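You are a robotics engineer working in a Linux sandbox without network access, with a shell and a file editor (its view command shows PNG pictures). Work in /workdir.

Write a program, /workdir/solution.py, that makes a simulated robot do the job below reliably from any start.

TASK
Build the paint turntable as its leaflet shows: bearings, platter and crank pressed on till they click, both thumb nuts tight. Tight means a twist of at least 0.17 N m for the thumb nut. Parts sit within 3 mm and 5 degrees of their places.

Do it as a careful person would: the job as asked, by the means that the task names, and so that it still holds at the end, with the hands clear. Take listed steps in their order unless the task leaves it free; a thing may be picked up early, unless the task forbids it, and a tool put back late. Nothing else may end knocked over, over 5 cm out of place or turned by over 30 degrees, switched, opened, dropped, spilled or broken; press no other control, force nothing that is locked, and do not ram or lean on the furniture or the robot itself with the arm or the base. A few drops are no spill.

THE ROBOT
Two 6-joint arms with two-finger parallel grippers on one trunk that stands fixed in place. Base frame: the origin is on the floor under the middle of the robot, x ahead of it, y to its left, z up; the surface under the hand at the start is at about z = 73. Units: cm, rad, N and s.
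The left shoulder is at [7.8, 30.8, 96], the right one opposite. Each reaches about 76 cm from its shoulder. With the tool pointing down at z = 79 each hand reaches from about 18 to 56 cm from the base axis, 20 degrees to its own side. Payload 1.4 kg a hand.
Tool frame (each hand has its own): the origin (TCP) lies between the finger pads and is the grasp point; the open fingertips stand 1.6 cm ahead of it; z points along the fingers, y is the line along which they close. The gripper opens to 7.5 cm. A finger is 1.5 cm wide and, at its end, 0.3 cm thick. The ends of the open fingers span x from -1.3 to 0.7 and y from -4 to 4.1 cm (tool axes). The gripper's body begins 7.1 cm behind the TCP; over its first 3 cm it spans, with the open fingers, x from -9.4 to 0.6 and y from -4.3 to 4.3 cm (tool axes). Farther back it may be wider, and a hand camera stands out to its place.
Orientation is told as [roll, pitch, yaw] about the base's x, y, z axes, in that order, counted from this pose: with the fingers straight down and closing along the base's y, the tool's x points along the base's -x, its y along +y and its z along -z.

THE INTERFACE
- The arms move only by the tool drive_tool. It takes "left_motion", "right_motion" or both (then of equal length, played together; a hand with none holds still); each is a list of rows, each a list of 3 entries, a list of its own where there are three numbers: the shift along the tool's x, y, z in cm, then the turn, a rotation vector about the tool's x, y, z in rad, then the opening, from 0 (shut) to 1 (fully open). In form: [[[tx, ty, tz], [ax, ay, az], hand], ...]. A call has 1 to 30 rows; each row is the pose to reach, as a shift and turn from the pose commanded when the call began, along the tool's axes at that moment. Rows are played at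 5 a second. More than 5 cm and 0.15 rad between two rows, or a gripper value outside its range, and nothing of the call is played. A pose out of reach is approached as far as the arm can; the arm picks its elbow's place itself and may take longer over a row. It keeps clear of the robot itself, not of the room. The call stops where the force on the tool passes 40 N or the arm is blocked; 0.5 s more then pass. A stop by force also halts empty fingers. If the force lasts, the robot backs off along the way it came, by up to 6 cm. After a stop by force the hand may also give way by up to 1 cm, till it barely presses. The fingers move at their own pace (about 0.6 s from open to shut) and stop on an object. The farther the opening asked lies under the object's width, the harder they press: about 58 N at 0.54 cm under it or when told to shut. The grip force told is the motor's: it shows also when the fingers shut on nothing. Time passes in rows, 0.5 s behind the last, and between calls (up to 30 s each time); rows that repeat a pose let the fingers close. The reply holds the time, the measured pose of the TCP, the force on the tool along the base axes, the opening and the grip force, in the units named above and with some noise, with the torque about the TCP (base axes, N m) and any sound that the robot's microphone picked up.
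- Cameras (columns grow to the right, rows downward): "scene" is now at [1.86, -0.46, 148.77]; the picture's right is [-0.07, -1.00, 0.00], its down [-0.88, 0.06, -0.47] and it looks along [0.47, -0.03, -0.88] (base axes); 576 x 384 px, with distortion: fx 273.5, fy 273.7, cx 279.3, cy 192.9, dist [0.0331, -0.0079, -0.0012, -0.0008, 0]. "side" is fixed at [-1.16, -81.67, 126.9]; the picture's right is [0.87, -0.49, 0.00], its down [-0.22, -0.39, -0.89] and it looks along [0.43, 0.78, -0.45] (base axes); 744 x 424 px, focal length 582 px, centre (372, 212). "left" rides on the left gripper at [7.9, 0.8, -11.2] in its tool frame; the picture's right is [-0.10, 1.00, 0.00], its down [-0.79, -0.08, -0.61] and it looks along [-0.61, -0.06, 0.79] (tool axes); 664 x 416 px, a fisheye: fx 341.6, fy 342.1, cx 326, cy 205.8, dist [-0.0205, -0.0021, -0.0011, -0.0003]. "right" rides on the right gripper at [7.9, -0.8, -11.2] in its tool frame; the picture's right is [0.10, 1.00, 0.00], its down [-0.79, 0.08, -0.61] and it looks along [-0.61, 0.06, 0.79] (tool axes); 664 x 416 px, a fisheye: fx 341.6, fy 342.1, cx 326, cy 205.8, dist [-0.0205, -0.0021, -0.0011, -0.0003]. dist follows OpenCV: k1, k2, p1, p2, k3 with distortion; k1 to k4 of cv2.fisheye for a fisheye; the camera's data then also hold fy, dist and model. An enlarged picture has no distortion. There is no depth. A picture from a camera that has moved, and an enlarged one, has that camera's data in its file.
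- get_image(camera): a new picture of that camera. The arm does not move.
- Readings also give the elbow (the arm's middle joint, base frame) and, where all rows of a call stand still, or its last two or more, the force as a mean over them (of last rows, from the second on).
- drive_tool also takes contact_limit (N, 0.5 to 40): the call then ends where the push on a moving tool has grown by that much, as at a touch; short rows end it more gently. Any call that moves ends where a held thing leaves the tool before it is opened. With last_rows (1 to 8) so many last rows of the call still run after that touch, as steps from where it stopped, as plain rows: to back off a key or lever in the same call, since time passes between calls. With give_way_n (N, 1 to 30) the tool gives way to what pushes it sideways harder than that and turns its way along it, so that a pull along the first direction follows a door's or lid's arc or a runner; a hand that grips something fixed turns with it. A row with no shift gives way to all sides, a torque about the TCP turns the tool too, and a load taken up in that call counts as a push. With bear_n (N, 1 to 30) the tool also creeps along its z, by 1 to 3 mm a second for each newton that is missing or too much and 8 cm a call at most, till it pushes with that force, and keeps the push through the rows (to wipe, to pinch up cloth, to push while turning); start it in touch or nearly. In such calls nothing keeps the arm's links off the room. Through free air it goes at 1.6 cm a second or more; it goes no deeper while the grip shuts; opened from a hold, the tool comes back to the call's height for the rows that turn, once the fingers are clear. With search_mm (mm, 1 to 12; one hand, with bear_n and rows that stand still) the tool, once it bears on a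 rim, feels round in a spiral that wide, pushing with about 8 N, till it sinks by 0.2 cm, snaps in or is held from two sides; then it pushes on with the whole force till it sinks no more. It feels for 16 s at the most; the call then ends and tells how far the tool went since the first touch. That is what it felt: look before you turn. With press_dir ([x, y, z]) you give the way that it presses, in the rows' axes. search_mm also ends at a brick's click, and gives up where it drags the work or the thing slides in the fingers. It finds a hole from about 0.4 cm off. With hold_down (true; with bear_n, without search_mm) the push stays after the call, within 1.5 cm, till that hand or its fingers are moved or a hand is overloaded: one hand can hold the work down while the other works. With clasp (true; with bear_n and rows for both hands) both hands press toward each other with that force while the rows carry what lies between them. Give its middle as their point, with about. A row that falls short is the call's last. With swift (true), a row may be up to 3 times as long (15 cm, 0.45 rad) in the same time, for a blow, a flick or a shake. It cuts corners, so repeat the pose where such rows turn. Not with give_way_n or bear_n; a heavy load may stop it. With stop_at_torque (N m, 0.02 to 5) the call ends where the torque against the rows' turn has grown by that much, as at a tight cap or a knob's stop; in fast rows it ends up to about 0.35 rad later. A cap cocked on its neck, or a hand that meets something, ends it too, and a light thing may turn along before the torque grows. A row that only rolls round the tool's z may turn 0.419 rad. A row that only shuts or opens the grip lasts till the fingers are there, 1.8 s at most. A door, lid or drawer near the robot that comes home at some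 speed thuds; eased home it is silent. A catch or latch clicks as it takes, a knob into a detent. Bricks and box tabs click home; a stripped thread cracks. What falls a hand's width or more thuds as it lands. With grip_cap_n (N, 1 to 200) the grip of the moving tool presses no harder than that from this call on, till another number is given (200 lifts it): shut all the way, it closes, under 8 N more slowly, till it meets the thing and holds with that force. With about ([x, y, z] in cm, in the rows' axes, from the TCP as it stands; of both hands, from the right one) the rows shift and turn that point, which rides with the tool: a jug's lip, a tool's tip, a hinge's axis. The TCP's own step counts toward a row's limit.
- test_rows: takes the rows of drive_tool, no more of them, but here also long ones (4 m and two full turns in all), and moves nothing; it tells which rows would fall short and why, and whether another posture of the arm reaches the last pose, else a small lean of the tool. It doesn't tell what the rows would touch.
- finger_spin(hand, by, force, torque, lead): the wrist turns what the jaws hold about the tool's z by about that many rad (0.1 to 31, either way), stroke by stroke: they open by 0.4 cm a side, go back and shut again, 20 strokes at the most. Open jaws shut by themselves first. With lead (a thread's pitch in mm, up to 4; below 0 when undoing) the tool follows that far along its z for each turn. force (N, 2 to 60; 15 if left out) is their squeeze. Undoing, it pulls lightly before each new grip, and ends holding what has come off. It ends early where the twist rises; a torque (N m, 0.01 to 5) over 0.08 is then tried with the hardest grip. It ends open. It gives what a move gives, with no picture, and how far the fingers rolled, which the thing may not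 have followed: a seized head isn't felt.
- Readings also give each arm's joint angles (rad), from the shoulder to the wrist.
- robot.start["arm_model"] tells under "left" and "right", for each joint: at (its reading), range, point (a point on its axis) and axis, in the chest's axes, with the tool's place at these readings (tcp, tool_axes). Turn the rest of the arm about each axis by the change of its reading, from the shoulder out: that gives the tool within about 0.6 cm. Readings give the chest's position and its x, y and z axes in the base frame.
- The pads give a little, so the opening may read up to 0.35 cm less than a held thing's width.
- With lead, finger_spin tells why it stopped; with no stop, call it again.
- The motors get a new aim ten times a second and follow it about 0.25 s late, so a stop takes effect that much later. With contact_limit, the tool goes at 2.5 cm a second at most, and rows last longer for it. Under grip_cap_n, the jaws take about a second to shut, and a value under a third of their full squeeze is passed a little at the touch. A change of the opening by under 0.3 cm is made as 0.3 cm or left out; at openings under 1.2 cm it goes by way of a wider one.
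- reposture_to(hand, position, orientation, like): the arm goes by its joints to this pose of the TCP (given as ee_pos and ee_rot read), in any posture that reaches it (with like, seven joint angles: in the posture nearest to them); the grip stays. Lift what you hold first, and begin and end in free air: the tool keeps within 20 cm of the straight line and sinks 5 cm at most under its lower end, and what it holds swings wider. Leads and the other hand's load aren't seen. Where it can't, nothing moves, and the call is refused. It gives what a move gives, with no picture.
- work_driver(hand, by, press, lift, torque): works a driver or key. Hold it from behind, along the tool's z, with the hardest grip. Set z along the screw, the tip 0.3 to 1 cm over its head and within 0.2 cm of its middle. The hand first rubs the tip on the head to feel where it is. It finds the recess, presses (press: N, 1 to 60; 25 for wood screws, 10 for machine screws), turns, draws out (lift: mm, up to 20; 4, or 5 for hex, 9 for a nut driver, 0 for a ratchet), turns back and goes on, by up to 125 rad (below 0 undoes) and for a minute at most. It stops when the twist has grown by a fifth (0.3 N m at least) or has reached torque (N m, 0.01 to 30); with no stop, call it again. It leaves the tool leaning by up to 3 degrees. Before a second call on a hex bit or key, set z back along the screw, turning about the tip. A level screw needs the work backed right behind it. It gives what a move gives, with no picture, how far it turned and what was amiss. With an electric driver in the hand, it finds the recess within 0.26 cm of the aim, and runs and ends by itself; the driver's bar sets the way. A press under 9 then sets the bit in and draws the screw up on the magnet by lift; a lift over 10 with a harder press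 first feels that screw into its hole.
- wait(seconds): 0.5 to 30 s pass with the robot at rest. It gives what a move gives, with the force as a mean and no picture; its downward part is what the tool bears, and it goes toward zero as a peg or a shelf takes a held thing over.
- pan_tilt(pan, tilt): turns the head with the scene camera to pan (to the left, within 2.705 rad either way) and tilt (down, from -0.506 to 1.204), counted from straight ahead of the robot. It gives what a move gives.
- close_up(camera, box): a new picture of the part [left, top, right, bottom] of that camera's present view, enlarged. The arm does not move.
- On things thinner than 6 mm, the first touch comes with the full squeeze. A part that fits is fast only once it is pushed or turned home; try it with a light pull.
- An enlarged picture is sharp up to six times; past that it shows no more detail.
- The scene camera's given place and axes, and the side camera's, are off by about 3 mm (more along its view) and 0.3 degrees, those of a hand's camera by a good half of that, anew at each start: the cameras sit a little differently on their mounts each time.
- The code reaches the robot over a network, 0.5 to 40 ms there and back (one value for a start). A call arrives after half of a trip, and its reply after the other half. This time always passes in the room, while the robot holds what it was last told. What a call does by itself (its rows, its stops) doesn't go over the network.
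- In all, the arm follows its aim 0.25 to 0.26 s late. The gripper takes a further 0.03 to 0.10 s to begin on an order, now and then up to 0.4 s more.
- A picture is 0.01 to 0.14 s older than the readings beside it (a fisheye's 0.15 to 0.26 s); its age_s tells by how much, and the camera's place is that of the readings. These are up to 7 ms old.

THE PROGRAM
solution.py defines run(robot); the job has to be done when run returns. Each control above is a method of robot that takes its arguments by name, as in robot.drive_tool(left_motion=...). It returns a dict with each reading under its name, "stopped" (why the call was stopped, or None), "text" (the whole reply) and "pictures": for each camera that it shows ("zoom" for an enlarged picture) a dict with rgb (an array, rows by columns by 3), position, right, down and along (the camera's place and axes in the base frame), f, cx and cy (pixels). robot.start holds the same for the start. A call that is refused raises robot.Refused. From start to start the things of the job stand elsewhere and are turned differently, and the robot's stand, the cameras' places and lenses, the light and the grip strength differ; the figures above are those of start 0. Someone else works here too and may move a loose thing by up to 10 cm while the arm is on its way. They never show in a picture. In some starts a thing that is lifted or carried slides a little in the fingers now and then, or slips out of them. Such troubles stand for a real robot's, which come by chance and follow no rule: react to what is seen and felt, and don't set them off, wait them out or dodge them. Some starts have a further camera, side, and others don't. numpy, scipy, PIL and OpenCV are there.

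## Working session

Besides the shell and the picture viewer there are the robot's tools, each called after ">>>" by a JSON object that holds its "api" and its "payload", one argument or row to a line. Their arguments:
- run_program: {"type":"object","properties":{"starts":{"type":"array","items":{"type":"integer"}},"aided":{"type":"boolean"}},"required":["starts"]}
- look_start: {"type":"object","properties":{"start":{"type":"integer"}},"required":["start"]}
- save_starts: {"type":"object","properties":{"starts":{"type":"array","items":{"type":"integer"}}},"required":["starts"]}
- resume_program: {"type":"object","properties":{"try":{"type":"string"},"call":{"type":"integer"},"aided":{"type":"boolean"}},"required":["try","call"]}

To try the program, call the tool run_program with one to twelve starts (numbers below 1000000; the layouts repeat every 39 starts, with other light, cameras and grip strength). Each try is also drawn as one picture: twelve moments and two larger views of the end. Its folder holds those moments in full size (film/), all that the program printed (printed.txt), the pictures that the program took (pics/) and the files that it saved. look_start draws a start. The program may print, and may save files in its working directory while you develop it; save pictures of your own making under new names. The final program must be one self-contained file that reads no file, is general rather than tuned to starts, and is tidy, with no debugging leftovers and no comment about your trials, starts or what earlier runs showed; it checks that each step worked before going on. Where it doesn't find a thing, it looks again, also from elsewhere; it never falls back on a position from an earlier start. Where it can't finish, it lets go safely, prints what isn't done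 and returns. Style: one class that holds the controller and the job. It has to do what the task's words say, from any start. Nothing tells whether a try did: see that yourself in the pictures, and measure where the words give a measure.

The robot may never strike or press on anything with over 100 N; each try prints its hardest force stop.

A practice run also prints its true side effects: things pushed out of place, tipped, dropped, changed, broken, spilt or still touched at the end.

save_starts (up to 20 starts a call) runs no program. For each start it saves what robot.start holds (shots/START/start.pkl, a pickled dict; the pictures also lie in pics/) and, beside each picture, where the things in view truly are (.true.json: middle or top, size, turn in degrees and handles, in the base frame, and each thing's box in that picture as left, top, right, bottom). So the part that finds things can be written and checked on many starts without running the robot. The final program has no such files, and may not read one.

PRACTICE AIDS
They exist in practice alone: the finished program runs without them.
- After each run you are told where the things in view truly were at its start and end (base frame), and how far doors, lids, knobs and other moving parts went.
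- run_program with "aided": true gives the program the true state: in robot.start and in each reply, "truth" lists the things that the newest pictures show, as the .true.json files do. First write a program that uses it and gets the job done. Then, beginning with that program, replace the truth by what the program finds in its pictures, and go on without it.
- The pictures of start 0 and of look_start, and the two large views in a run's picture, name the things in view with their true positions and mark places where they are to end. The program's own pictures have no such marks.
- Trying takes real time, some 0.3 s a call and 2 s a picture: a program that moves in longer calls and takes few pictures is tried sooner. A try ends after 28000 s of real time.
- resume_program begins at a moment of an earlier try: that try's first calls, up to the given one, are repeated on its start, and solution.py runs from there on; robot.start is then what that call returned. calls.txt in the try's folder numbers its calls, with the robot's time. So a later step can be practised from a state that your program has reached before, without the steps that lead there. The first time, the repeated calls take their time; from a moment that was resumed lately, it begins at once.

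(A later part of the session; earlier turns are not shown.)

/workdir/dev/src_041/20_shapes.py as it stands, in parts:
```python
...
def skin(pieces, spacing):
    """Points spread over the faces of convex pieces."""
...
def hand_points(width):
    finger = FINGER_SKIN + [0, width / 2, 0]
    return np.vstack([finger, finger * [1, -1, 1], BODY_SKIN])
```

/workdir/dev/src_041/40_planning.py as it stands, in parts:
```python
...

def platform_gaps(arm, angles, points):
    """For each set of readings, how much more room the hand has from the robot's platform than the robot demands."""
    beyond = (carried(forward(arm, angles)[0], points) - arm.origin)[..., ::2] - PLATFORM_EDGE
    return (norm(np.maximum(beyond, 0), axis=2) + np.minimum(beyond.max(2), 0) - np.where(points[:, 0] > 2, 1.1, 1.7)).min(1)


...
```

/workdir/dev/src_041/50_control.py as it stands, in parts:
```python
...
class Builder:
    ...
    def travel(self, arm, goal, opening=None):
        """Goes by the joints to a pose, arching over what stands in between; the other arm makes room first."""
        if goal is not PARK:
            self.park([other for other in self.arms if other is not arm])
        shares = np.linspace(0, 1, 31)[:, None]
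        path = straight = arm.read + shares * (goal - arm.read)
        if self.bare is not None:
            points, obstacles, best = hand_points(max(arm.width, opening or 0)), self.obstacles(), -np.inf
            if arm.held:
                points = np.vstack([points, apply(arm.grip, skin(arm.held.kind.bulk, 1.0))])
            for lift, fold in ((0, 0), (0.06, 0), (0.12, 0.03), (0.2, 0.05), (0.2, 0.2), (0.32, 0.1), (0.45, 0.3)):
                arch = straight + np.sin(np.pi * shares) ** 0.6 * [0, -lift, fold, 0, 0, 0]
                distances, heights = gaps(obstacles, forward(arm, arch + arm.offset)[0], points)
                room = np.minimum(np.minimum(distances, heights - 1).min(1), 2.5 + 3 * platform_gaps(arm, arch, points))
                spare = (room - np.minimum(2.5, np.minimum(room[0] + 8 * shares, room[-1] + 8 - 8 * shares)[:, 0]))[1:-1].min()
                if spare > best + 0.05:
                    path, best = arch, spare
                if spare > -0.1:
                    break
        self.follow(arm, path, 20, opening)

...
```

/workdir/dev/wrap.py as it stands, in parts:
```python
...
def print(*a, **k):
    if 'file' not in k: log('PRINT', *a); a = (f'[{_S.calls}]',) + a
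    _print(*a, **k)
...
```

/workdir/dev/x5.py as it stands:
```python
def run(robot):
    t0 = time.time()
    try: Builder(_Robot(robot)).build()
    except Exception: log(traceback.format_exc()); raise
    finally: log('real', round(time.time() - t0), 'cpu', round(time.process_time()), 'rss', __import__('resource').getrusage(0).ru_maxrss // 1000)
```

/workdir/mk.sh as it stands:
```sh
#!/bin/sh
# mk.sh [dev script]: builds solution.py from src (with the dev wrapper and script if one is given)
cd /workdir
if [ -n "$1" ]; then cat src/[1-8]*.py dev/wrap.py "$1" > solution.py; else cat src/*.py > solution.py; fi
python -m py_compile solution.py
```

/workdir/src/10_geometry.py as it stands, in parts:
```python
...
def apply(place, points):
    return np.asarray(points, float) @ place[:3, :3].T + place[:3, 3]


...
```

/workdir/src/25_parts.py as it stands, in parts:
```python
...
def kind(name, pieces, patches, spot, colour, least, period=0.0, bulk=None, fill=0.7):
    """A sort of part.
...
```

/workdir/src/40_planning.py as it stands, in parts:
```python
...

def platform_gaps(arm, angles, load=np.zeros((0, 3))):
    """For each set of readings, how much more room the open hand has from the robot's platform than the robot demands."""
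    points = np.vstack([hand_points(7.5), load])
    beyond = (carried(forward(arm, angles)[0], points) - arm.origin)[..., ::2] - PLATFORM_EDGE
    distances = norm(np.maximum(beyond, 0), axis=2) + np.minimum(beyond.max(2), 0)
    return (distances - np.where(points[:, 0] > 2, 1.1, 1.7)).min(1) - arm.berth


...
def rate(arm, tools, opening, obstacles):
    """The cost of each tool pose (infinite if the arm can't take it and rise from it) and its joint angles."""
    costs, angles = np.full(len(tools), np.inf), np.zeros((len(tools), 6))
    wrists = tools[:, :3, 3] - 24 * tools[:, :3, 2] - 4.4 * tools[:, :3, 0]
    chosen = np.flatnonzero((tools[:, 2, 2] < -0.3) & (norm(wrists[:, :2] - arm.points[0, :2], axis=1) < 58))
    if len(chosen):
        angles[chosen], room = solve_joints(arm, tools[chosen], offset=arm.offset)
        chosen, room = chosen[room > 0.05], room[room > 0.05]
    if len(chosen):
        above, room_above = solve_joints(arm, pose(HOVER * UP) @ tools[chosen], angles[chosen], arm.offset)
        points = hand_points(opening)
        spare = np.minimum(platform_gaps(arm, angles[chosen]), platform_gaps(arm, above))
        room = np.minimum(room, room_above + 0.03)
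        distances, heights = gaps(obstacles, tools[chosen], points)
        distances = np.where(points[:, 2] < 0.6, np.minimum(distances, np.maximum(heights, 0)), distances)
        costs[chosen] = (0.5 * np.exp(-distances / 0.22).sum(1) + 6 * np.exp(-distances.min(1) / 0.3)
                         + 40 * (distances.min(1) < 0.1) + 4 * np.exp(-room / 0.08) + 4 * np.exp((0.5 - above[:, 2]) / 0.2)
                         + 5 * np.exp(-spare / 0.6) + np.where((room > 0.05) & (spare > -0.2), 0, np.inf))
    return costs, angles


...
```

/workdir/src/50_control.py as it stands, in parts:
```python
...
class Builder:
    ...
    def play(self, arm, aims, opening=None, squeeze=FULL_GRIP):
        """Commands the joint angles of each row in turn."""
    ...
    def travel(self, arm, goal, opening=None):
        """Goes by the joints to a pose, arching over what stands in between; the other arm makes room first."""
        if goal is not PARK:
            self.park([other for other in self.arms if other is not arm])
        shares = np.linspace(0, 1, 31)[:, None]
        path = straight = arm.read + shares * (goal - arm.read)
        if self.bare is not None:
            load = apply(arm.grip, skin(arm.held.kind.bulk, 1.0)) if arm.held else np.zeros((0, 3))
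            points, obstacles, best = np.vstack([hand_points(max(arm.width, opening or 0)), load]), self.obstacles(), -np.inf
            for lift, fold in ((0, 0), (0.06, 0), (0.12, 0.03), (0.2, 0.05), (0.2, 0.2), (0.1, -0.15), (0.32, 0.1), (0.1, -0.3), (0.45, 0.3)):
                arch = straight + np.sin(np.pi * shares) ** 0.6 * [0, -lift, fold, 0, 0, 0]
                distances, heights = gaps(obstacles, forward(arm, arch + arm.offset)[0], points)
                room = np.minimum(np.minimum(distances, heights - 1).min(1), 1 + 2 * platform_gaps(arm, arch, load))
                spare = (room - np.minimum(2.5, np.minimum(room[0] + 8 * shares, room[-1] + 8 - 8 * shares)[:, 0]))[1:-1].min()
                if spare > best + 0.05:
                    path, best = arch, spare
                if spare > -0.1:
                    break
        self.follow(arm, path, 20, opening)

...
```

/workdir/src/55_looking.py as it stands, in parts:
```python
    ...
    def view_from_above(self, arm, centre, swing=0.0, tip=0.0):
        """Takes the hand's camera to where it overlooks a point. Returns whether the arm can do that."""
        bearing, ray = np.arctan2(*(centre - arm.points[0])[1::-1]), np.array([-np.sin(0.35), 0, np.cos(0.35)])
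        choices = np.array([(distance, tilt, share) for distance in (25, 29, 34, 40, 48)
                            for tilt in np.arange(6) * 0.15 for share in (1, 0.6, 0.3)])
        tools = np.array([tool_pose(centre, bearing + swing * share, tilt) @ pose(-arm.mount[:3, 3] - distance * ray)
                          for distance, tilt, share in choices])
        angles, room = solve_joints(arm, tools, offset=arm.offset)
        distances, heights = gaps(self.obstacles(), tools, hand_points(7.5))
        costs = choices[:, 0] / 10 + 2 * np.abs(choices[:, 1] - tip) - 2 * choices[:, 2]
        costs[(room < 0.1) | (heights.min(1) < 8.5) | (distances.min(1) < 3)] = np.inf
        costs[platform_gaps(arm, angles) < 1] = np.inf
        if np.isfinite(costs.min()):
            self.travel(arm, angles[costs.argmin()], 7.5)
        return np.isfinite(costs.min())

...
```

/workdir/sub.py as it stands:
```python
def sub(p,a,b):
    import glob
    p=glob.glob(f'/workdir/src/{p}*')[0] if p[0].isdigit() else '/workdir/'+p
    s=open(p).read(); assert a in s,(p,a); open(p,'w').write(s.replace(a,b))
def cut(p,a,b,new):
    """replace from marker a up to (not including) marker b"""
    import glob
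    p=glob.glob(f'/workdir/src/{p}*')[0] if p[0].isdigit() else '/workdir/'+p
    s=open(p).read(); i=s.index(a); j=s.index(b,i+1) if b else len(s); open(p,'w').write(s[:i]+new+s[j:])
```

```bash
cd /workdir && cat > _e.py <<'E'
from sub import *
sub('40','''def platform_gaps(arm, angles, load=np.zeros((0, 3))):
    """For each set of readings, how much more room the open hand has from the robot's platform than the robot demands."""
    points = np.vstack([hand_points(7.5), load])
''','''def platform_gaps(arm, angles, points):
    """For each set of readings, how much more room the hand has from the robot's platform than the robot demands."""
''')
sub('40','''        spare = np.minimum(platform_gaps(arm, angles[chosen]), platform_gaps(arm, above))
''','''        spare = np.minimum(*(platform_gaps(arm, each, points[points[:, 2] < -2]) for each in (angles[chosen], above)))
''')
sub('50','''            load = apply(arm.grip, skin(arm.held.kind.bulk, 1.0)) if arm.held else np.zeros((0, 3))
            points, obstacles, best = np.vstack([hand_points(max(arm.width, opening or 0)), load]), self.obstacles(), -np.inf
''','''            points, obstacles, best = hand_points(opening or arm.width), self.obstacles(), -np.inf
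            if arm.held:
                points = np.vstack([points, apply(arm.grip, skin(arm.held.kind.bulk, 1.0))])
''')
sub('50','platform_gaps(arm, arch, load)','platform_gaps(arm, arch, points)')
sub('50','''        shares = np.linspace(0, 1, 31)[:, None]
''','''        if opening and opening < arm.width - 0.5:
            self.play(arm, [arm.aim], opening)
        shares = np.linspace(0, 1, 31)[:, None]
''')
sub('55','platform_gaps(arm, angles)','platform_gaps(arm, angles, hand_points(7.5))')
E
python _e.py && ./mk.sh dev/x5.py && (time python dev/t20.py 0 1 2 3 4 5 6 > /tmp/a.txt 2>&1 & python dev/t20.py 7 8 9 10 11 12 21 > /tmp/b.txt 2>&1; wait; cat /tmp/a.txt /tmp/b.txt)
```

```text
0: beR2 beR5 be- blR2 yeR81[r6 w4.4 l9]R1 grR1 slR2 slR2 coR2 thR1/r5n21t0 thR2/r5n21t0 plL3 cr[r17 w1.6 l90][l6 w4.5 l12]R2 16s
1: beR6 beR5 beR4 blR9 yeL8 grR3 slL6 sl[l6 w1.6 l0]R3 coR6 thR7/l17n9t40 thR3/r9n17t24 plR5 cr[r17 w3.0 l91][r6 w4.5 l17]R4 16s
2: beL3 beR3 beL4 blR7 yeL7 grL4 slL3 slR1 coR4 thL4/l9n17t24 thR2/r5n21t8 plL7 cr[r6 w4.5 l16]R2 5s
3: beR2 beL10 be- blR3 yeR1 grR6 slL5 slL11 coR2 thR2/r6n21t8 thR3/r5n21t0 plR2 cr[r6 w4.5 l15]R2 4s
4: beR3 beL7 be- blR2 yeR2 grR5 slL3 slR1 coR3 thR3/l10n17t24 thR3/r6n21t8 plL4 cr[r17 w1.6 l90][r6 w4.5 l16]R2 14s
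5: beR2 beR3 beR6 blR5 yeR2 grR5 slR1 slL4 coR2 thR1/r5n21t0 thR2/r5n21t8 plR8 cr[r17 w3.0 l90][r6 w4.5 l16]R2 15s
6: beR2 beR2 beR8 blR1 yeR1 grR1 slL2 slR5 coR2 thR1/r5n21t0 thR1/r5n21t0 plR1 cr[r6 w4.5 l15]R1 5s
7: beR2 beR2 beR2 blR1 yeR1 grR1 slR1 slR1 coR2 thR1/r5n21t0 thR16/r5n21t0 plL2 cr[r6 w4.5 l15]R2 6s
8: beR2 beR2 beR2 blR1 yeR2 grR4 slR1 slR7 coR2 thR1/r5n21t0 thR2/r5n21t0 plR2 cr[r6 w4.5 l16]R1 4s
9: beR2 beR3 beR3 blR1 yeR3 grR1 slR1 slR1 coR2 thR2/r5n21t0 thR4/r5n21t0 plR6 cr[r17 w1.6 l90][r6 w4.5 l16]R1 16s
10: beR2 beR2 beR3 blR8 yeR2 grR1 slR1 slR3 coR2 thR1/r5n21t8 thR2/r5n21t0 plR4 cr[r19 w3.0 l90][r6 w4.5 l12]R1 15s
11: beR2 beR3 beR16 blR1 yeR1 grR1 slR2 slR7 coR2 thR1/r5n21t0 thR1/r5n21t0 plR1 cr[r6 w4.5 l16]R1 5s
12: beL2 beL6 beR11 blR2 yeR1 grR1 slL1 slL9 coR2 thR1/r5n21t0 thR2/r5n21t0 plL1 cr[l8 w4.5 l17]R2 5s
21: beR3 beR2 beL5 blR3 yeR1 gr[l10 w3.2 l40]R2 slR3 slR1 coR2 thR4/l7n21t16 thR1/r5n21t0 plL3 cr[r6 w4.5 l11]R1 6s
real	1m15.776s
user	1m9.976s
sys	0m4.477s
```

```bash
cd /workdir && cat src/30_vision* src/35_survey*; cat mk.sh dev/x5.py
```

```text
# ---------------------------------------------------------------- fitting a shape to a picture

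def make_view(picture, camera):
    """An enlarged (undistorted) picture with the pose of its camera."""
    return SimpleNamespace(image=cv2.GaussianBlur(picture['rgb'].astype(np.float32), (0, 0), 0.7), camera=camera,
                           f=float(picture['f']), centre=np.array([picture['cx'], picture['cy']], float))


def camera_of(picture):
    axes = np.array([picture['right'], picture['down'], picture['along']]).T
    return pose(picture['position'], Rotation.from_matrix(axes).as_rotvec())


def shrunk(view, factor):
    if factor > 0.8:
        return view
    image = cv2.resize(view.image, None, fx=factor, fy=factor, interpolation=cv2.INTER_AREA)
    return SimpleNamespace(image=image, camera=view.camera, f=view.f * factor, centre=(view.centre + 0.5) * factor - 0.5)


def window(view, points, margin):
    """The part of a view that shows these points and so many cm around them."""
    points = apply(inv(view.camera), points)
    flat, size = pixels(view, points), np.array(view.image.shape[1::-1])
    pad = margin * view.f / max(np.median(points[:, 2]), 5) + 16
    low = np.clip(flat.min(0) - pad, 0, size - 32).astype(int)
    high = np.clip(flat.max(0) + pad, low + 32, size).astype(int)
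    return SimpleNamespace(image=view.image[low[1]:high[1], low[0]:high[0]], camera=view.camera, f=view.f,
                           centre=view.centre - low)


def pixels(view, points):
    """Where points given in the camera's frame appear."""
    return view.centre + view.f * points[..., :2] / np.maximum(points[..., 2:], 0.5)


def ray_to_level(view, pixel, height):
    """The point at this height that appears at this pixel."""
    ray = view.camera[:3, :3] @ np.r_[(pixel - view.centre) / view.f, 1]
    return view.camera[:3, 3] + ray * (height - view.camera[2, 3]) / ray[2]


def tone_of(colours, tone):
    """A weighted sum of the colours' logarithms; its steps do not depend on colour cast or exposure."""
    return np.log(colours + 12) @ np.asarray(tone, np.float32)


def sample(image, places):
    places = places.astype(np.float32)
    return cv2.remap(image, places[..., 0], places[..., 1], cv2.INTER_LINEAR, borderMode=cv2.BORDER_REPLICATE)


def paint(view, place, pieces, mask=None):
    """Draws pieces into a mask. Returns it with the corners of each piece's outline, in the camera's frame."""
    if mask is None:
        mask = np.zeros(view.image.shape[:2], np.uint8)
    to_camera, loops = inv(view.camera) @ place, []
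    for piece in pieces:
        corners = apply(to_camera, piece)
        flat = pixels(view, corners).astype(np.float32)
        order = cv2.convexHull(flat, returnPoints=False)[:, 0]
        cv2.fillConvexPoly(mask, np.round(flat[order] * 16).astype(np.int32), 1, cv2.LINE_8, 4)
        loops.append(corners[order])
    return mask, loops


def outline(view, place, patches, hidden=None):
    """Points on the visible borders of a thing's patches: camera-frame points, outward normals and tones."""
    height, width = view.image.shape[:2]
    found, eye = [np.zeros((0, 8))], apply(inv(place), view.camera[:3, 3])
    for patch in patches:
        if patch.facing * (eye - patch.pieces[0][0])[2] < 0.2 * abs(patch.facing) * norm(eye):
            continue
        mask, loops = paint(view, place, patch.pieces)
        begin, end = np.vstack(loops), np.vstack([np.roll(loop, -1, 0) for loop in loops])
        length = np.r_[0, np.cumsum(norm(end - begin, axis=1))]
        step = max(2.5 * np.median(begin[:, 2]) / view.f, length[-1] / (150 + 40 * len(loops)))
        along = np.arange(step / 2, length[-1], step)
        side = np.searchsorted(length, along) - 1
        share = (along - length[side]) / (length[side + 1] - length[side])
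        points = begin[side] + share[:, None] * (end - begin)[side]
        flat = pixels(view, points)
        tangent = pixels(view, points + 1e-3 * (end - begin)[side]) - flat
        normal = tangent[:, ::-1] * [1, -1] / (norm(tangent, axis=1, keepdims=True) + 1e-12)
        keep = (flat > 3).all(1) & (flat < [width - 4, height - 4]).all(1) & (points[:, 2] > 2)
        points, flat, normal = points[keep], flat[keep], normal[keep]
        cover = paint(view, place, patch.behind, None if hidden is None else hidden.copy())[0]
        outer, inner = (np.round(flat + shift * normal).astype(int)[:, ::-1].T for shift in (2, -2))
        keep = (mask[tuple(outer)] | cover[tuple(outer)] | cover[tuple(inner)]) == 0
        if patch.within:
            keep &= paint(view, place, patch.within)[0][tuple(inner)] > 0
        found.append(np.c_[points, normal, np.tile(patch.tone, (len(points), 1))][keep])
    found = np.vstack(found)
    return found[:, :3], found[:, 3:5], found[:, 5:]


def find_edges(view, flat, normal, tones, reach):
    """For each border point, the offset along its normal of the best edge and that edge's strength (0 to 1)."""
    offsets = np.arange(-reach - 2, reach + 2.01, 0.5)
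    colours = sample(view.image, flat[:, None] + offsets[:, None] * normal[:, None])
    tone = np.einsum('ijk,ik->ij', np.log(colours + 12), tones)
    slope = norm(colours[:, 2:-4] - colours[:, 4:-2], axis=2) + norm(colours[:, 1:-5] - colours[:, 5:-1], axis=2)
    drop = np.maximum(tone[:, :-6] - tone[:, 6:], 0)
    drop = np.where(tones.any(1)[:, None], drop, slope / 250)
    strength = drop / (drop + 0.12) * slope / (slope + 12)
    offsets = offsets[3:-3]
    peak = (slope[:, 1:-1] >= slope[:, :-2]) & (slope[:, 1:-1] > slope[:, 2:])
    best = np.argmax(peak * (strength * np.exp(-0.5 * (offsets / reach) ** 2))[:, 1:-1], 1) + 1
    rows = np.arange(len(flat))
    before, top, after = (slope[rows, best + k] for k in (-1, 0, 1))
    fine = np.clip(0.5 * (before - after) / np.minimum(before - 2 * top + after, -1e-6), -1, 1)
    return offsets[best] + 0.5 * fine, strength[rows, best] * peak[rows, best - 1]


def refine(view, place, patches, prior, spread, hidden=None, reaches=(5, 3, 2, 2)):
    """Moves a pose until the outline lies on the picture's edges, weighed against a prior pose.

    spread holds the prior's standard deviations along and about its own axes.
    Returns the pose, the share of the outline that edges bear out, and the number of border points seen.
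    """
    score, count = 0.0, 0
    for reach in reaches:
        points, normal, tones = outline(view, place, patches, hidden)
        if len(points) < 12:
            return place, 0.0, 0
        offset, strength = find_edges(view, pixels(view, points), normal, tones, reach)
        goal = (pixels(view, points) * normal).sum(1) + offset
        local = apply(inv(place) @ view.camera, points)
        for _ in range(4):
            to_camera = inv(view.camera) @ place
            points = apply(to_camera, local)
            miss = goal - (pixels(view, points) * normal).sum(1)
            pull = np.c_[normal, -(normal * points[:, :2]).sum(1) / points[:, 2]] * (view.f / points[:, 2:])
            pull = pull @ to_camera[:3, :3]
            jacobian = np.c_[pull, np.cross(local, pull)]
            weight = strength / (1 + (miss / (0.3 * reach)) ** 2) / (0.4 * reach ** 2)
            stiffness = 1 / np.asarray(spread) ** 2
            step = np.linalg.solve(jacobian.T @ (jacobian * weight[:, None]) + np.diag(stiffness),
                                   jacobian.T @ (weight * miss) - stiffness * twist(inv(prior) @ place))
            place = place @ pose(step[:3], step[3:])
        score, count = float(np.mean(strength * np.exp(-0.5 * (miss / 0.9) ** 2))), len(points)
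    return place, score, count


def slide(view, place, patches, reach, hidden=None):
    """The shift across the line of sight, up to reach, that puts the outline best on the picture's edges."""
    points, normal, tones = outline(view, place, patches, hidden)
    if len(points) < 12:
        return place, 0.0
    depth = np.median(points[:, 2])
    span = int(reach * view.f / depth) + 1
    flat = np.round(pixels(view, points)).astype(int)
    low, high = flat.min(0), flat.max(0) + 1
    pad = span + 3
    around = cv2.copyMakeBorder(view.image, pad, pad, pad, pad, cv2.BORDER_REPLICATE)
    around = cv2.GaussianBlur(around[low[1]:high[1] + 2 * pad, low[0]:high[0] + 2 * pad], (0, 0), 0.9)
    total = np.zeros((2 * span + 1, 2 * span + 1), np.float32)
    for tone in np.unique(tones[tones.any(1)], axis=0):
        shade = tone_of(around, tone)
        field = np.dstack([cv2.Sobel(shade, -1, 1, 0), cv2.Sobel(shade, -1, 0, 1)])[3:-3, 3:-3]
        field /= norm(field, axis=2, keepdims=True) + 0.25
        template = np.zeros((high[1] - low[1], high[0] - low[0], 2), np.float32)
        chosen = (tones == tone).all(1)
        np.add.at(template, tuple((flat[chosen] - low)[:, ::-1].T), -normal[chosen])
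        total += cv2.matchTemplate(field, template, cv2.TM_CCORR) / len(points)
    shifts = np.arange(-span, span + 1)
    total *= 1 - 0.15 * (shifts ** 2 + shifts[:, None] ** 2) / span ** 2
    _, score, _, best = cv2.minMaxLoc(total)
    shift = view.camera[:3, :3] @ np.r_[(np.array(best) - span) * depth / view.f, 0]
    return pose(shift) @ place, score


def seen_aside(view, place, shifted):
    """A pose swung about the camera till it appears where the shifted one does."""
    first, second = (each[:3, 3] - view.camera[:3, 3] for each in (place, shifted))
    swing = pose(view.camera[:3, 3], np.cross(first / norm(first), second / norm(second)))
    return swing @ pose(-view.camera[:3, 3]) @ place


def distinct(found, corners):
    """Fits from the best down, without those that repeat a better one or score under half of the best."""
    found, kept = sorted(found, key=lambda entry: -entry[1]), []
    for entry in found:
        if entry[1] >= found[0][1] / 2 and all(np.abs(apply(entry[0] - other[0], corners)).max() > 0.05 for other in kept):
            kept.append(entry)
    return kept


def fit(view, guesses, patches, reach, spread, blockers=()):
    """The best fit of a thing among guesses that may be off by reach. blockers are (pose, pieces) in the way."""
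    depth = apply(inv(view.camera), guesses[0][:3, 3])[2]
    corners = np.vstack([piece for patch in patches for piece in patch.pieces])
    view = window(view, np.vstack([apply(guess, corners) for guess in guesses]), reach + 0.3)
    levels = [shrunk(view, depth / view.f / size) for size in (0.07, 0.035, 0.018)]
    masks = []
    for each in levels:
        mask = np.zeros(each.image.shape[:2], np.uint8)
        for place, pieces in blockers:
            paint(each, place, pieces, mask)
        margin = 2 * int(0.08 * each.f / depth + 1) + 1
        masks.append(cv2.dilate(mask, np.ones((margin, margin), np.uint8)))
    slid = sorted(((*slide(levels[0], guess, patches, reach, masks[0]), guess) for guess in guesses),
                  key=lambda entry: -entry[1])
    starts = [(place, guess, (4, 2.5, 2)) for place, _, guess in slid[:4]]
    if norm(np.ptp(corners, axis=0)) * max(spread[3:]) > 0.9:
        starts += [(start, guess, reaches) for place, guess, _ in starts for start in (place, seen_aside(view, guess, place))
                   for reaches in ((8, 6, 4, 3, 2), (14, 11, 8, 6, 4, 3, 2))]
    starts.append((guesses[0], guesses[0], (4, 2.5, 2)))
    found = [(*refine(levels[0], place, patches, guess, spread, masks[0], reaches), guess) for place, guess, reaches in starts]
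    for k in (1, 2):
        if levels[k].f > levels[k - 1].f:
            found = [(*refine(levels[k], place, patches, guess, spread, masks[k], (3, 2, 2)), guess)
                     for place, _, _, guess in distinct(found, corners)[:5 - 2 * k]]
    place, score, count, _ = max(found, key=lambda entry: entry[1])
    return SimpleNamespace(place=place, score=score, count=count)


def mosaic(pictures):
    """Joins enlarged pictures from one resting camera into one view."""
    f = float(np.mean([picture['f'] for picture in pictures]))
    sizes = [np.array(picture['rgb'].shape[1::-1]) for picture in pictures]
    centres = [np.array([picture['cx'], picture['cy']]) for picture in pictures]
    low = np.min([-centre * f / picture['f'] for centre, picture in zip(centres, pictures)], 0)
    high = np.max([(size - centre) * f / picture['f'] for size, centre, picture in zip(sizes, centres, pictures)], 0)
    size = tuple(int(extent) for extent in high - low)
    total = np.zeros(size[::-1] + (4,), np.float32)
    for centre, picture in zip(centres, pictures):
        rows, columns = (np.minimum(np.arange(n), np.arange(n)[::-1]) for n in picture['rgb'].shape[:2])
        weight = np.outer(rows, columns)[..., None].astype(np.float32)
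        scale = f / picture['f']
        total += cv2.warpAffine(np.dstack([picture['rgb'] * weight, weight]), np.c_[scale * np.eye(2), -low - scale * centre], size)
    joined = {'rgb': total[..., :3] / np.maximum(total[..., 3:], 1e-3), 'f': f, 'cx': -low[0], 'cy': -low[1]}
    return make_view(joined, camera_of(pictures[0]))



# ---------------------------------------------------------------- finding the kit on the table

CELL, GRID_ORIGIN, GRID_SHAPE = 0.25, np.array([5.0, -75.0]), (340, 520)
WALL = 30.0  # the height given to what stands behind the kit
GRID = np.dstack(np.meshgrid(*map(np.arange, GRID_SHAPE), indexing='ij')) * CELL + GRID_ORIGIN


def disc(radius):
    return cv2.getStructuringElement(cv2.MORPH_ELLIPSE, (2 * round(radius) + 1,) * 2)


def morphed(mask, operation, radius):
    """A grid mask eroded, dilated, opened or closed by a radius in cm."""
    return cv2.morphologyEx(mask.astype(np.uint8), operation, disc(radius / CELL)) > 0


def areas_over(mask, area):
    """The connected areas of a grid mask that are larger than area, with their holes filled."""
    loops = cv2.findContours(mask.astype(np.uint8), cv2.RETR_EXTERNAL, cv2.CHAIN_APPROX_SIMPLE)[0]
    large = [loop for loop in loops if cv2.contourArea(loop) * CELL ** 2 > area]
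    return cv2.drawContours(np.zeros(GRID_SHAPE, np.uint8), large, -1, 1, -1) > 0


def from_above(view, image, height):
    """An image as it would appear on the grid if all that it shows lay so high above the table; 0 outside it."""
    points = apply(inv(view.camera), np.dstack([GRID, np.full(GRID_SHAPE, TABLE + height)]))
    return cv2.remap(image, pixels(view, points).astype(np.float32), None, cv2.INTER_LINEAR)


def against_table(view):
    """How much more yellow, red and dark than the table each pixel is."""
    tones = tone_of(view.image, np.array([YELLOW, RED, DARK]).T)
    above = from_above(view, tones, 0)
    seen = above.any(2)
    nearest = np.argsort(norm((GRID[seen] - [50, -15]) * [1, 0.72], axis=1))[:28000]
    return tones - np.median(above[seen][nearest], axis=0)


def coloured(tones, kind):
    return ((tones > kind.colour[:, 0]) & (tones < kind.colour[:, 1])).all(-1)


def spots(view, tones, kind, allowed, count):
    """The places that stand out most in a part's colour and size, each with the heading of its length."""
    length, width, height = kind.spot
    leading = np.abs(kind.colour.mean(1)).argmax()
    strength = from_above(view, np.sqrt(np.abs(tones[..., leading])) * coloured(tones, kind), height)
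    span = np.arange(-int(length / CELL * 0.5 + 6), int(length / CELL * 0.5 + 6) + 1) * CELL
    x, y = np.meshgrid(span, span, indexing='ij')
    headings, responses = np.arange(0, np.pi, 4 * DEG if length > width else np.pi), []
    for angle in headings:
        along, across = x * np.cos(angle) + y * np.sin(angle), y * np.cos(angle) - x * np.sin(angle)
        beyond = np.maximum(np.abs(along) - length / 2, np.abs(across) - width / 2) if length > width \
            else np.hypot(x, y) - width / 2
        inner, outer = beyond < 0, (beyond > 0.2) & (beyond < 1.2)
        responses.append(cv2.filter2D(strength, -1, inner / inner.sum() - outer / outer.sum()))
    response, found = np.max(responses, 0) * allowed, []
    while len(found) < count and response.max() > 0.06:
        cell = np.unravel_index(response.argmax(), GRID_SHAPE)
        found.append((np.r_[GRID[cell], TABLE + height], headings[np.argmax([each[cell] for each in responses])]))
        response[norm(GRID - GRID[cell], axis=2) < max(0.6 * length, 2)] = 0
    return found


def attitudes(kind, length):
    """Ways in which a part may rest, in groups from likely to unlikely."""
    def around(count, tip, rolls=(0,)):
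        return [spin(2 * np.pi * k / count) @ pose(turn=(tip * DEG, 0, 0)) @ spin(roll)
                for k in range(count) for roll in rolls]

    if kind in (BASE, COVER):
        return [[spin(length), spin(length + np.pi)]]
    if kind is CRANK:
        return [around(24, 90, (-0.12, np.pi + 0.12)) + around(24, 0), around(24, 157, (np.pi / 2,))]
    if kind in GEARS:
        rolls, rim = (0, kind.period / 2), kind.corners[:, 0].max() - 0.45
        on_stub, on_top = np.degrees(np.arctan2([1.03, kind.height - 2.2], rim))
        return [around(1, 0, np.arange(3) * kind.period / 3) + around(6, on_stub / 2, rolls) + around(12, on_stub, rolls),
                around(16, 90, rolls) + around(16, 180 - on_top, rolls)]
    if kind in (BEARING, SLEEVE):
        return [around(1, 0), around(24, 89) + around(8, 25)]
    return [around(1, 0), around(1, 180), around(24, 90) + around(8, 25) + around(8, 155)]


def cell_of(points):
    """The grid's row and column under each point."""
    cells = np.clip(np.round((points[..., :2] - GRID_ORIGIN) / CELL).astype(int), 0, np.array(GRID_SHAPE) - 1)
    return cells[..., 0], cells[..., 1]


def floor_under(view, point, ground):
    """The level on which a thing stands that would be at this point if it stood on the table."""
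    pixel = pixels(view, apply(inv(view.camera), point))
    rises = [rise for rise in np.arange(0.2, 8, 0.2) if ground[cell_of(ray_to_level(view, pixel, point[2] + rise))] > rise - 0.1]
    return TABLE + max(rises, default=0)


def resting(view, kind, turn, point, floor):
    """The pose with this turn that stands on the floor and has its middle in line with point."""
    corners = apply(turn, kind.corners - kind.middle)
    middle = ray_to_level(view, pixels(view, apply(inv(view.camera), point)), floor - corners[:, 2].min())
    return pose(middle) @ turn @ pose(-kind.middle)


def sighting(view, tones, kind, point, length, floor, blockers):
    """The best fit of a part near a point. Its score counts both the outline and the colour inside it."""
    best = None
    for turns in attitudes(kind, length):
        guesses = [resting(view, kind, turn, point, floor) for turn in turns]
        tip = 0.1 if len(turns) > 2 else 0.02
        match = fit(view, guesses, kind.patches, 1.2, [0.8, 0.8, 0.8, tip, tip, 0.1], blockers)
        inside = paint(view, match.place, kind.patches[0].pieces)[0]
        if kind is BEARING:
            inside &= 1 - paint(view, match.place, kind.patches[1].pieces)[0]
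        for place, pieces in blockers:
            inside &= 1 - paint(view, place, pieces)[0]
        match.score *= min(1, coloured(tones[inside > 0], kind).sum() / (kind.fill * inside.sum() + 20))
        if best is None or match.score > best.score + 0.05:
            best = match
        if best.score > max(0.42, kind.least + 0.08) or best.score < 0.1 and kind not in GEARS:
            break
    best.place = resting(view, kind, pose(turn=twist(best.place)[3:]), apply(best.place, kind.middle), floor)
    return best


def table_top(view, tones):
    """Where on the grid a view shows the table, with what stands on it."""
    above = from_above(view, tones, 0)
    pale = morphed(above[..., 0] < -0.15, cv2.MORPH_OPEN, 0.5)
    wood = morphed((np.abs(above) < [0.15, 0.3, 0.7]).all(2) & above.any(2), cv2.MORPH_OPEN, 0.5)
    return morphed(~areas_over(pale, 400), cv2.MORPH_DILATE, 1.5) & morphed(areas_over(wood, 60), cv2.MORPH_DILATE, 4)


def find_kit(view, tones, wanted, known, ground, rest):
    """Fits for as many of the wanted parts as can be seen.

    known holds the (pose, pieces) of things to pass over, ground the heights of what a part may lie on, and rest
    the least height at which the cover lies.
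    """
    allowed = table_top(view, tones) & (np.abs(GRID - [46, -5]) < [31, 55]).all(2) & (ground < WALL)
    found, known = [], list(known)
    for kind in wanted:
        hidden = np.zeros(tones.shape[:2], np.uint8)
        for place, pieces in known:
            paint(view, place, pieces, hidden)
        best = None
        for point, length in spots(view, tones * (1 - cv2.dilate(hidden, disc(2))[..., None]), kind, allowed, 6):
            floor = max(floor_under(view, point, ground), TABLE + rest * (kind is COVER))
            match = sighting(view, tones, kind, point, length, floor, known)
            if match.score > (best.score if best else kind.least):
                best = match
            if best and best.score > kind.least + 0.08:
                break
        if best:
            found.append(SimpleNamespace(kind=kind, place=best.place, seat=None, score=best.score))
            known.append((best.place, kind.pieces))
    return found


def clutter_map(view, tones, known):
    """The height of all else on the table, as far as one view bounds it, and where the table is bare."""
    yellow, red, dark = np.moveaxis(cv2.GaussianBlur(tones, (0, 0), 1.5), 2, 0)
    parts = np.zeros(tones.shape[:2], np.uint8)
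    for place, pieces in known:
        paint(view, place, pieces, parts)
    others = cv2.dilate(parts, disc(7)) == 0
    tall = ((yellow < -0.16) | (red > 0.3)) & others
    odd = tall | ((yellow + 2 * red > 0.24) | (dark > 0.7)) & others

    def at(mask, height):
        return from_above(view, mask.astype(np.float32), height) > 0.4

    bare = areas_over(at(~odd, 0), 1000) & at(~odd, 0)
    depth = np.cumsum(bare, 0) * CELL
    standing = depth > 3
    for height in (0, 1.5):
        solid = morphed(morphed(at(odd, height) & (depth > 3), cv2.MORPH_OPEN, 0.25), cv2.MORPH_CLOSE, 0.75)
        solid |= at(~others, height) & morphed(solid, cv2.MORPH_CLOSE, 3.5)
        standing &= areas_over(solid, 5)
    heights = 1.7 * standing.astype(np.float32)
    for height in range(3, 11):
        standing &= at(tall, height)
        heights[standing] = height + 0.2
    heights[morphed(heights > 7, cv2.MORPH_DILATE, 4.5) & (heights > 0) & (heights < 3)] = 3
    wall = morphed(areas_over(at(tall, 0), 200) & (depth > 20), cv2.MORPH_OPEN, 2)
    heights[np.cumsum(wall, 0) > 0] = WALL
    return heights, bare
#!/bin/sh
# mk.sh [dev script]: builds solution.py from src (with the dev wrapper and script if one is given)
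cd /workdir
if [ -n "$1" ]; then cat src/[1-8]*.py dev/wrap.py "$1" > solution.py; else cat src/*.py > solution.py; fi
python -m py_compile solution.py
def run(robot):
    t0 = time.time()
    try: Builder(_Robot(robot)).build()
    except Exception: log(traceback.format_exc()); raise
    finally: log('real', round(time.time() - t0), 'cpu', round(time.process_time()), 'rss', __import__('resource').getrusage(0).ru_maxrss // 1000)
```

```bash
cd /workdir && for f in src/*.py; do awk -v f=$(basename $f) 'length>120 {print f":"NR":"length": "$0}' $f; done; cat sub.py
```

```text
10_geometry.py:162:128:     return SimpleNamespace(name=name, axes=axes, points=points, screws=screws, tool=tool, limits=limits, stops=stops, zero=zero,
25_parts.py:42:126:             [patch([PLATE[0][1::2]], PALE, POSTS), patch([ring(1.42, 0, x) for x in POCKETS], ANY, POSTS), patch(POSTS, ANY)],
25_parts.py:45:136: BEARING = kind('bearing', RACE, [patch([ring(1.112, 0.8)], RED, facing=1), patch([ring(0.727, 0.8)], -RED, facing=1), patch(RACE, ANY)],
25_parts.py:55:130: COVER = kind('cover', PANE, [patch(PANE, BLUE), patch(BORES[0], -BLUE, within=BORES[1]), patch(BORES[1], -BLUE, within=BORES[0])],
25_parts.py:72:134: CRANK_SPANS = [(0, (1.23, 0, 0.8), 4.46), (1, (0, 0, 0.8), 2), (2, (0, 0, 0.8), 1.6), (2, (2.8, 0, 1.5), 3), (0, (2.8, 0, 2.3), 1.26)]
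30_vision.py:18:121:     return SimpleNamespace(image=image, camera=view.camera, f=view.f * factor, centre=(view.centre + 0.5) * factor - 0.5)
30_vision.py:184:123:         if entry[1] >= found[0][1] / 2 and all(np.abs(apply(entry[0] - other[0], corners)).max() > 0.05 for other in kept):
30_vision.py:206:125:         starts += [(start, guess, reaches) for place, guess, _ in starts for start in (place, seen_aside(view, guess, place))
30_vision.py:209:127:     found = [(*refine(levels[0], place, patches, guess, spread, masks[0], reaches), guess) for place, guess, reaches in starts]
30_vision.py:231:132:         total += cv2.warpAffine(np.dstack([picture['rgb'] * weight, weight]), np.c_[scale * np.eye(2), -low - scale * centre], size)
35_survey.py:80:122:         return [around(1, 0, np.arange(3) * kind.period / 3) + around(6, on_stub / 2, rolls) + around(12, on_stub, rolls),
35_survey.py:96:129:     rises = [rise for rise in np.arange(0.2, 8, 0.2) if ground[cell_of(ray_to_level(view, pixel, point[2] + rise))] > rise - 0.1]
40_planning.py:90:123:                          + 40 * (distances.min(1) < 0.1) + 4 * np.exp(-room / 0.08) + 4 * np.exp((0.5 - above[:, 2]) / 0.2)
40_planning.py:162:126:     points = np.hstack([carried(inv(part.place) @ lifted(tools, height), points[points[:, 2] > -2.5]) for height in (0, 0.7)])
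50_control.py:24:129:         self.tried, self.absent = [], []  # in the present step: the grips tried, and the parts not found where they seemed to be
50_control.py:26:121:         self.steps = [SimpleNamespace(kind=kind, seat=pose((x, 0, z)), entry=entry, part=None, done=False, doubted=False,
50_control.py:81:122:         """Takes the joints along a path, aiming ahead by what friction and sag hold back; in free air it learns these."""
50_control.py:127:134:         things = [part for part in [self.base, *self.parts] if part is not without and all(part is not arm.held for arm in self.arms)]
50_control.py:153:142:             for lift, fold in ((0, 0), (0.06, 0), (0.12, 0.03), (0.2, 0.05), (0.2, 0.2), (0.1, -0.15), (0.32, 0.1), (0.1, -0.3), (0.45, 0.3)):
50_control.py:157:127:                 spare = (room - np.minimum(2.5, np.minimum(room[0] + 8 * shares, room[-1] + 8 - 8 * shares)[:, 0]))[1:-1].min()
50_control.py:169:123:         """Brings a point of the tool over a target by short pulses of the wrist, which its friction turns into fine steps.
50_control.py:187:124:                 arm.breakaway[joints] += np.clip(np.sign(wanted) * (wanted - gone), -0.15 * DEG, 0.15 * DEG) * (wanted != 0)
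50_control.py:207:123:         aim[1] -= (depth + (1 if depth >= 0 else -1) * abs(speed) * arm.friction[1]) / speed + force * speed / STIFFNESS[1]
55_looking.py:29:124:         shown = [(part, each) for part in self.fitted(BEARING, SLEEVE, NUT) + list(gears) for each in part.kind.patches[:2]]
55_looking.py:31:132:             shown += [(covered[0], COVER.patches[0])] + [(gear, SHAFT_ENDS[GEARS.index(gear.kind)]) for gear in self.fitted(*GEARS)]
55_looking.py:32:134:         areas = [(part, [apply(part.seat, piece) for piece in each.pieces], each.tone) for part, each in shown if part is not without]
55_looking.py:40:126:                                      and solid[:, 2].max() > np.vstack(pieces)[:, 2].min() + (0.1 if owner is None else 0.9)])
55_looking.py:85:134:             if match.score > BASE.least and norm(apply(match.place, PLATE[0]) - apply(self.base.place, PLATE[0]), axis=1).max() > 1.2:
55_looking.py:89:128:                                           if sum(norm((part.place - other.place)[:2, 3]) < 1 for other in self.absent[:k]) > 1])
60_handling.py:23:127:         costs += 6 * out_of_sight(obstacles, middle, eyes + 1.6 * UP) + 20 * out_of_sight(obstacles, middle, eyes + HOVER * UP)
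60_handling.py:33:124:         groups += [(tools, width, width + 0.9, extra + 9) for tools, width, opening, extra in groups if opening < width + 2]
60_handling.py:55:122:                     best = SimpleNamespace(part=part, cost=costs[k], arm=arm, tool=tools[k], width=width, opening=opening)
60_handling.py:71:131:         nearer = [other for other in [self.base, *self.parts] if other is not part and in_front(other, middle, view.camera[:3, 3])]
60_handling.py:86:125:         """Measures how the held part sits in the hand; slack, about 1 for a fresh grip, is how much of a slide to expect."""
65_placing.py:25:126:         return self.look(arm, apply(self.tool_of(arm), PAD + [1.5, 0, 1]), 12 if arm.held and arm.held.kind is COVER else 7.5)
65_placing.py:32:126:         reach, spread = (1.5, [0.5, 0.5, 0.3, 0.01, 0.01, 0.02]) if roughly else (0.5, [0.12, 0.12, 0.1, 0.005, 0.005, 0.005])
65_placing.py:47:124:         k = np.argmin(costs + 0.2 * norm(angles - arm.read, axis=1) + 1.5 * (tools[:, :3, 1] @ self.base.place[:3, 1]) ** 2)
65_placing.py:59:124:             turn = wrap((0.5 - heading(neighbour.seat) / neighbour.kind.period) * kind.period - heading(local), kind.period)
65_placing.py:80:129:             if abs(above - gap - 0.1) > 0.3 or miss > 0.45 or turn_miss > 0.3 or lean(local) > (0.02 if kind is COVER else 0.04):
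70_fitting.py:12:128:             self.play(arm, [centre + np.r_[0, 0, 0, np.cos(turn), np.sin(turn), 0] * radius * DEG for turn in turns] + [centre])
70_fitting.py:19:126:         tools = np.array([base @ pose((step.seat[0, 3], 0, step.entry - 0.5)) @ spin(turn) @ inv(arm.grip) for turn in turns])
75_nuts.py:17:136:                         best = SimpleNamespace(arm=arm, cost=totals[k] + self.parked(arm), holds=holds[runs[k]], angles=angles[runs[k]])
75_nuts.py:51:129:             path, back = (solve_joints(arm, lifted(nut, height) @ plan.holds, plan.angles, arm.offset)[0] for height in (0, 0.8))
def sub(p,a,b):
    import glob
    p=glob.glob(f'/workdir/src/{p}*')[0] if p[0].isdigit() else '/workdir/'+p
    s=open(p).read(); assert a in s,(p,a); open(p,'w').write(s.replace(a,b))
def cut(p,a,b,new):
    """replace from marker a up to (not including) marker b"""
    import glob
    p=glob.glob(f'/workdir/src/{p}*')[0] if p[0].isdigit() else '/workdir/'+p
    s=open(p).read(); i=s.index(a); j=s.index(b,i+1) if b else len(s); open(p,'w').write(s[:i]+new+s[j:])
```

```bash
cd /workdir && cat src/*.py > /tmp/all.py && python - <<'E'
import ast,re,collections
src=open('/tmp/all.py').read(); t=ast.parse(src)
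loads=collections.Counter(); 
for n in ast.walk(t):
    if isinstance(n,ast.Name) and isinstance(n.ctx,ast.Load): loads[n.id]+=1
    if isinstance(n,ast.Attribute) and isinstance(n.ctx,ast.Load): loads[n.attr]+=1
for n in ast.walk(t):
    if isinstance(n,ast.FunctionDef):
        if not loads[n.name]: print('unused def',n.name)
        names=[x for x in ast.walk(n) if isinstance(x,ast.Name)]
        ld={x.id for x in names if isinstance(x.ctx,ast.Load)}
        for x in names:
            if isinstance(x.ctx,ast.Store) and x.id not in ld and x.id!='_': print('unused var',n.name,x.id)
        for a in n.args.args:
            if a.arg not in ld and a.arg!='self': print('unused arg',n.name,a.arg)
for n in t.body:
    if isinstance(n,ast.Assign):
        for x in ast.walk(n.targets[0]):
            if isinstance(x,ast.Name) and not loads[x.id]: print('unused global',x.id)
kw=set()
for n in ast.walk(t):
    if isinstance(n,ast.Call) and getattr(n.func,'id','')=='SimpleNamespace':
        for k in n.keywords:
            if not loads[k.arg]: print('unused field',k.arg)
print([n.name for n in ast.walk(t) if isinstance(n,ast.FunctionDef) and not ast.get_docstring(n)])
E
```

```text
unused def run
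unused def __init__
['spin', 'lifted', 'apply', 'heading', 'wrap', 'ring', 'block', 'fingers', 'hand_points', 'gear_pieces', 'gear_kind', 'camera_of', 'shrunk', 'sample', 'disc', 'coloured', 'solids_of', 'overturned', 'upside_down', 'opening_for', 'run', 'misses', 'placed', 'misses', 'around', 'at', '__init__', 'take_readings', 'rise', 'obstacles', 'parked', 'park', 'own_fingers', 'fitted', 'loose', 'set_base', 'check_hold', 'let_go', 'put_down', 'look_at_work', 'prepare', 'carry_out', 'build']
```

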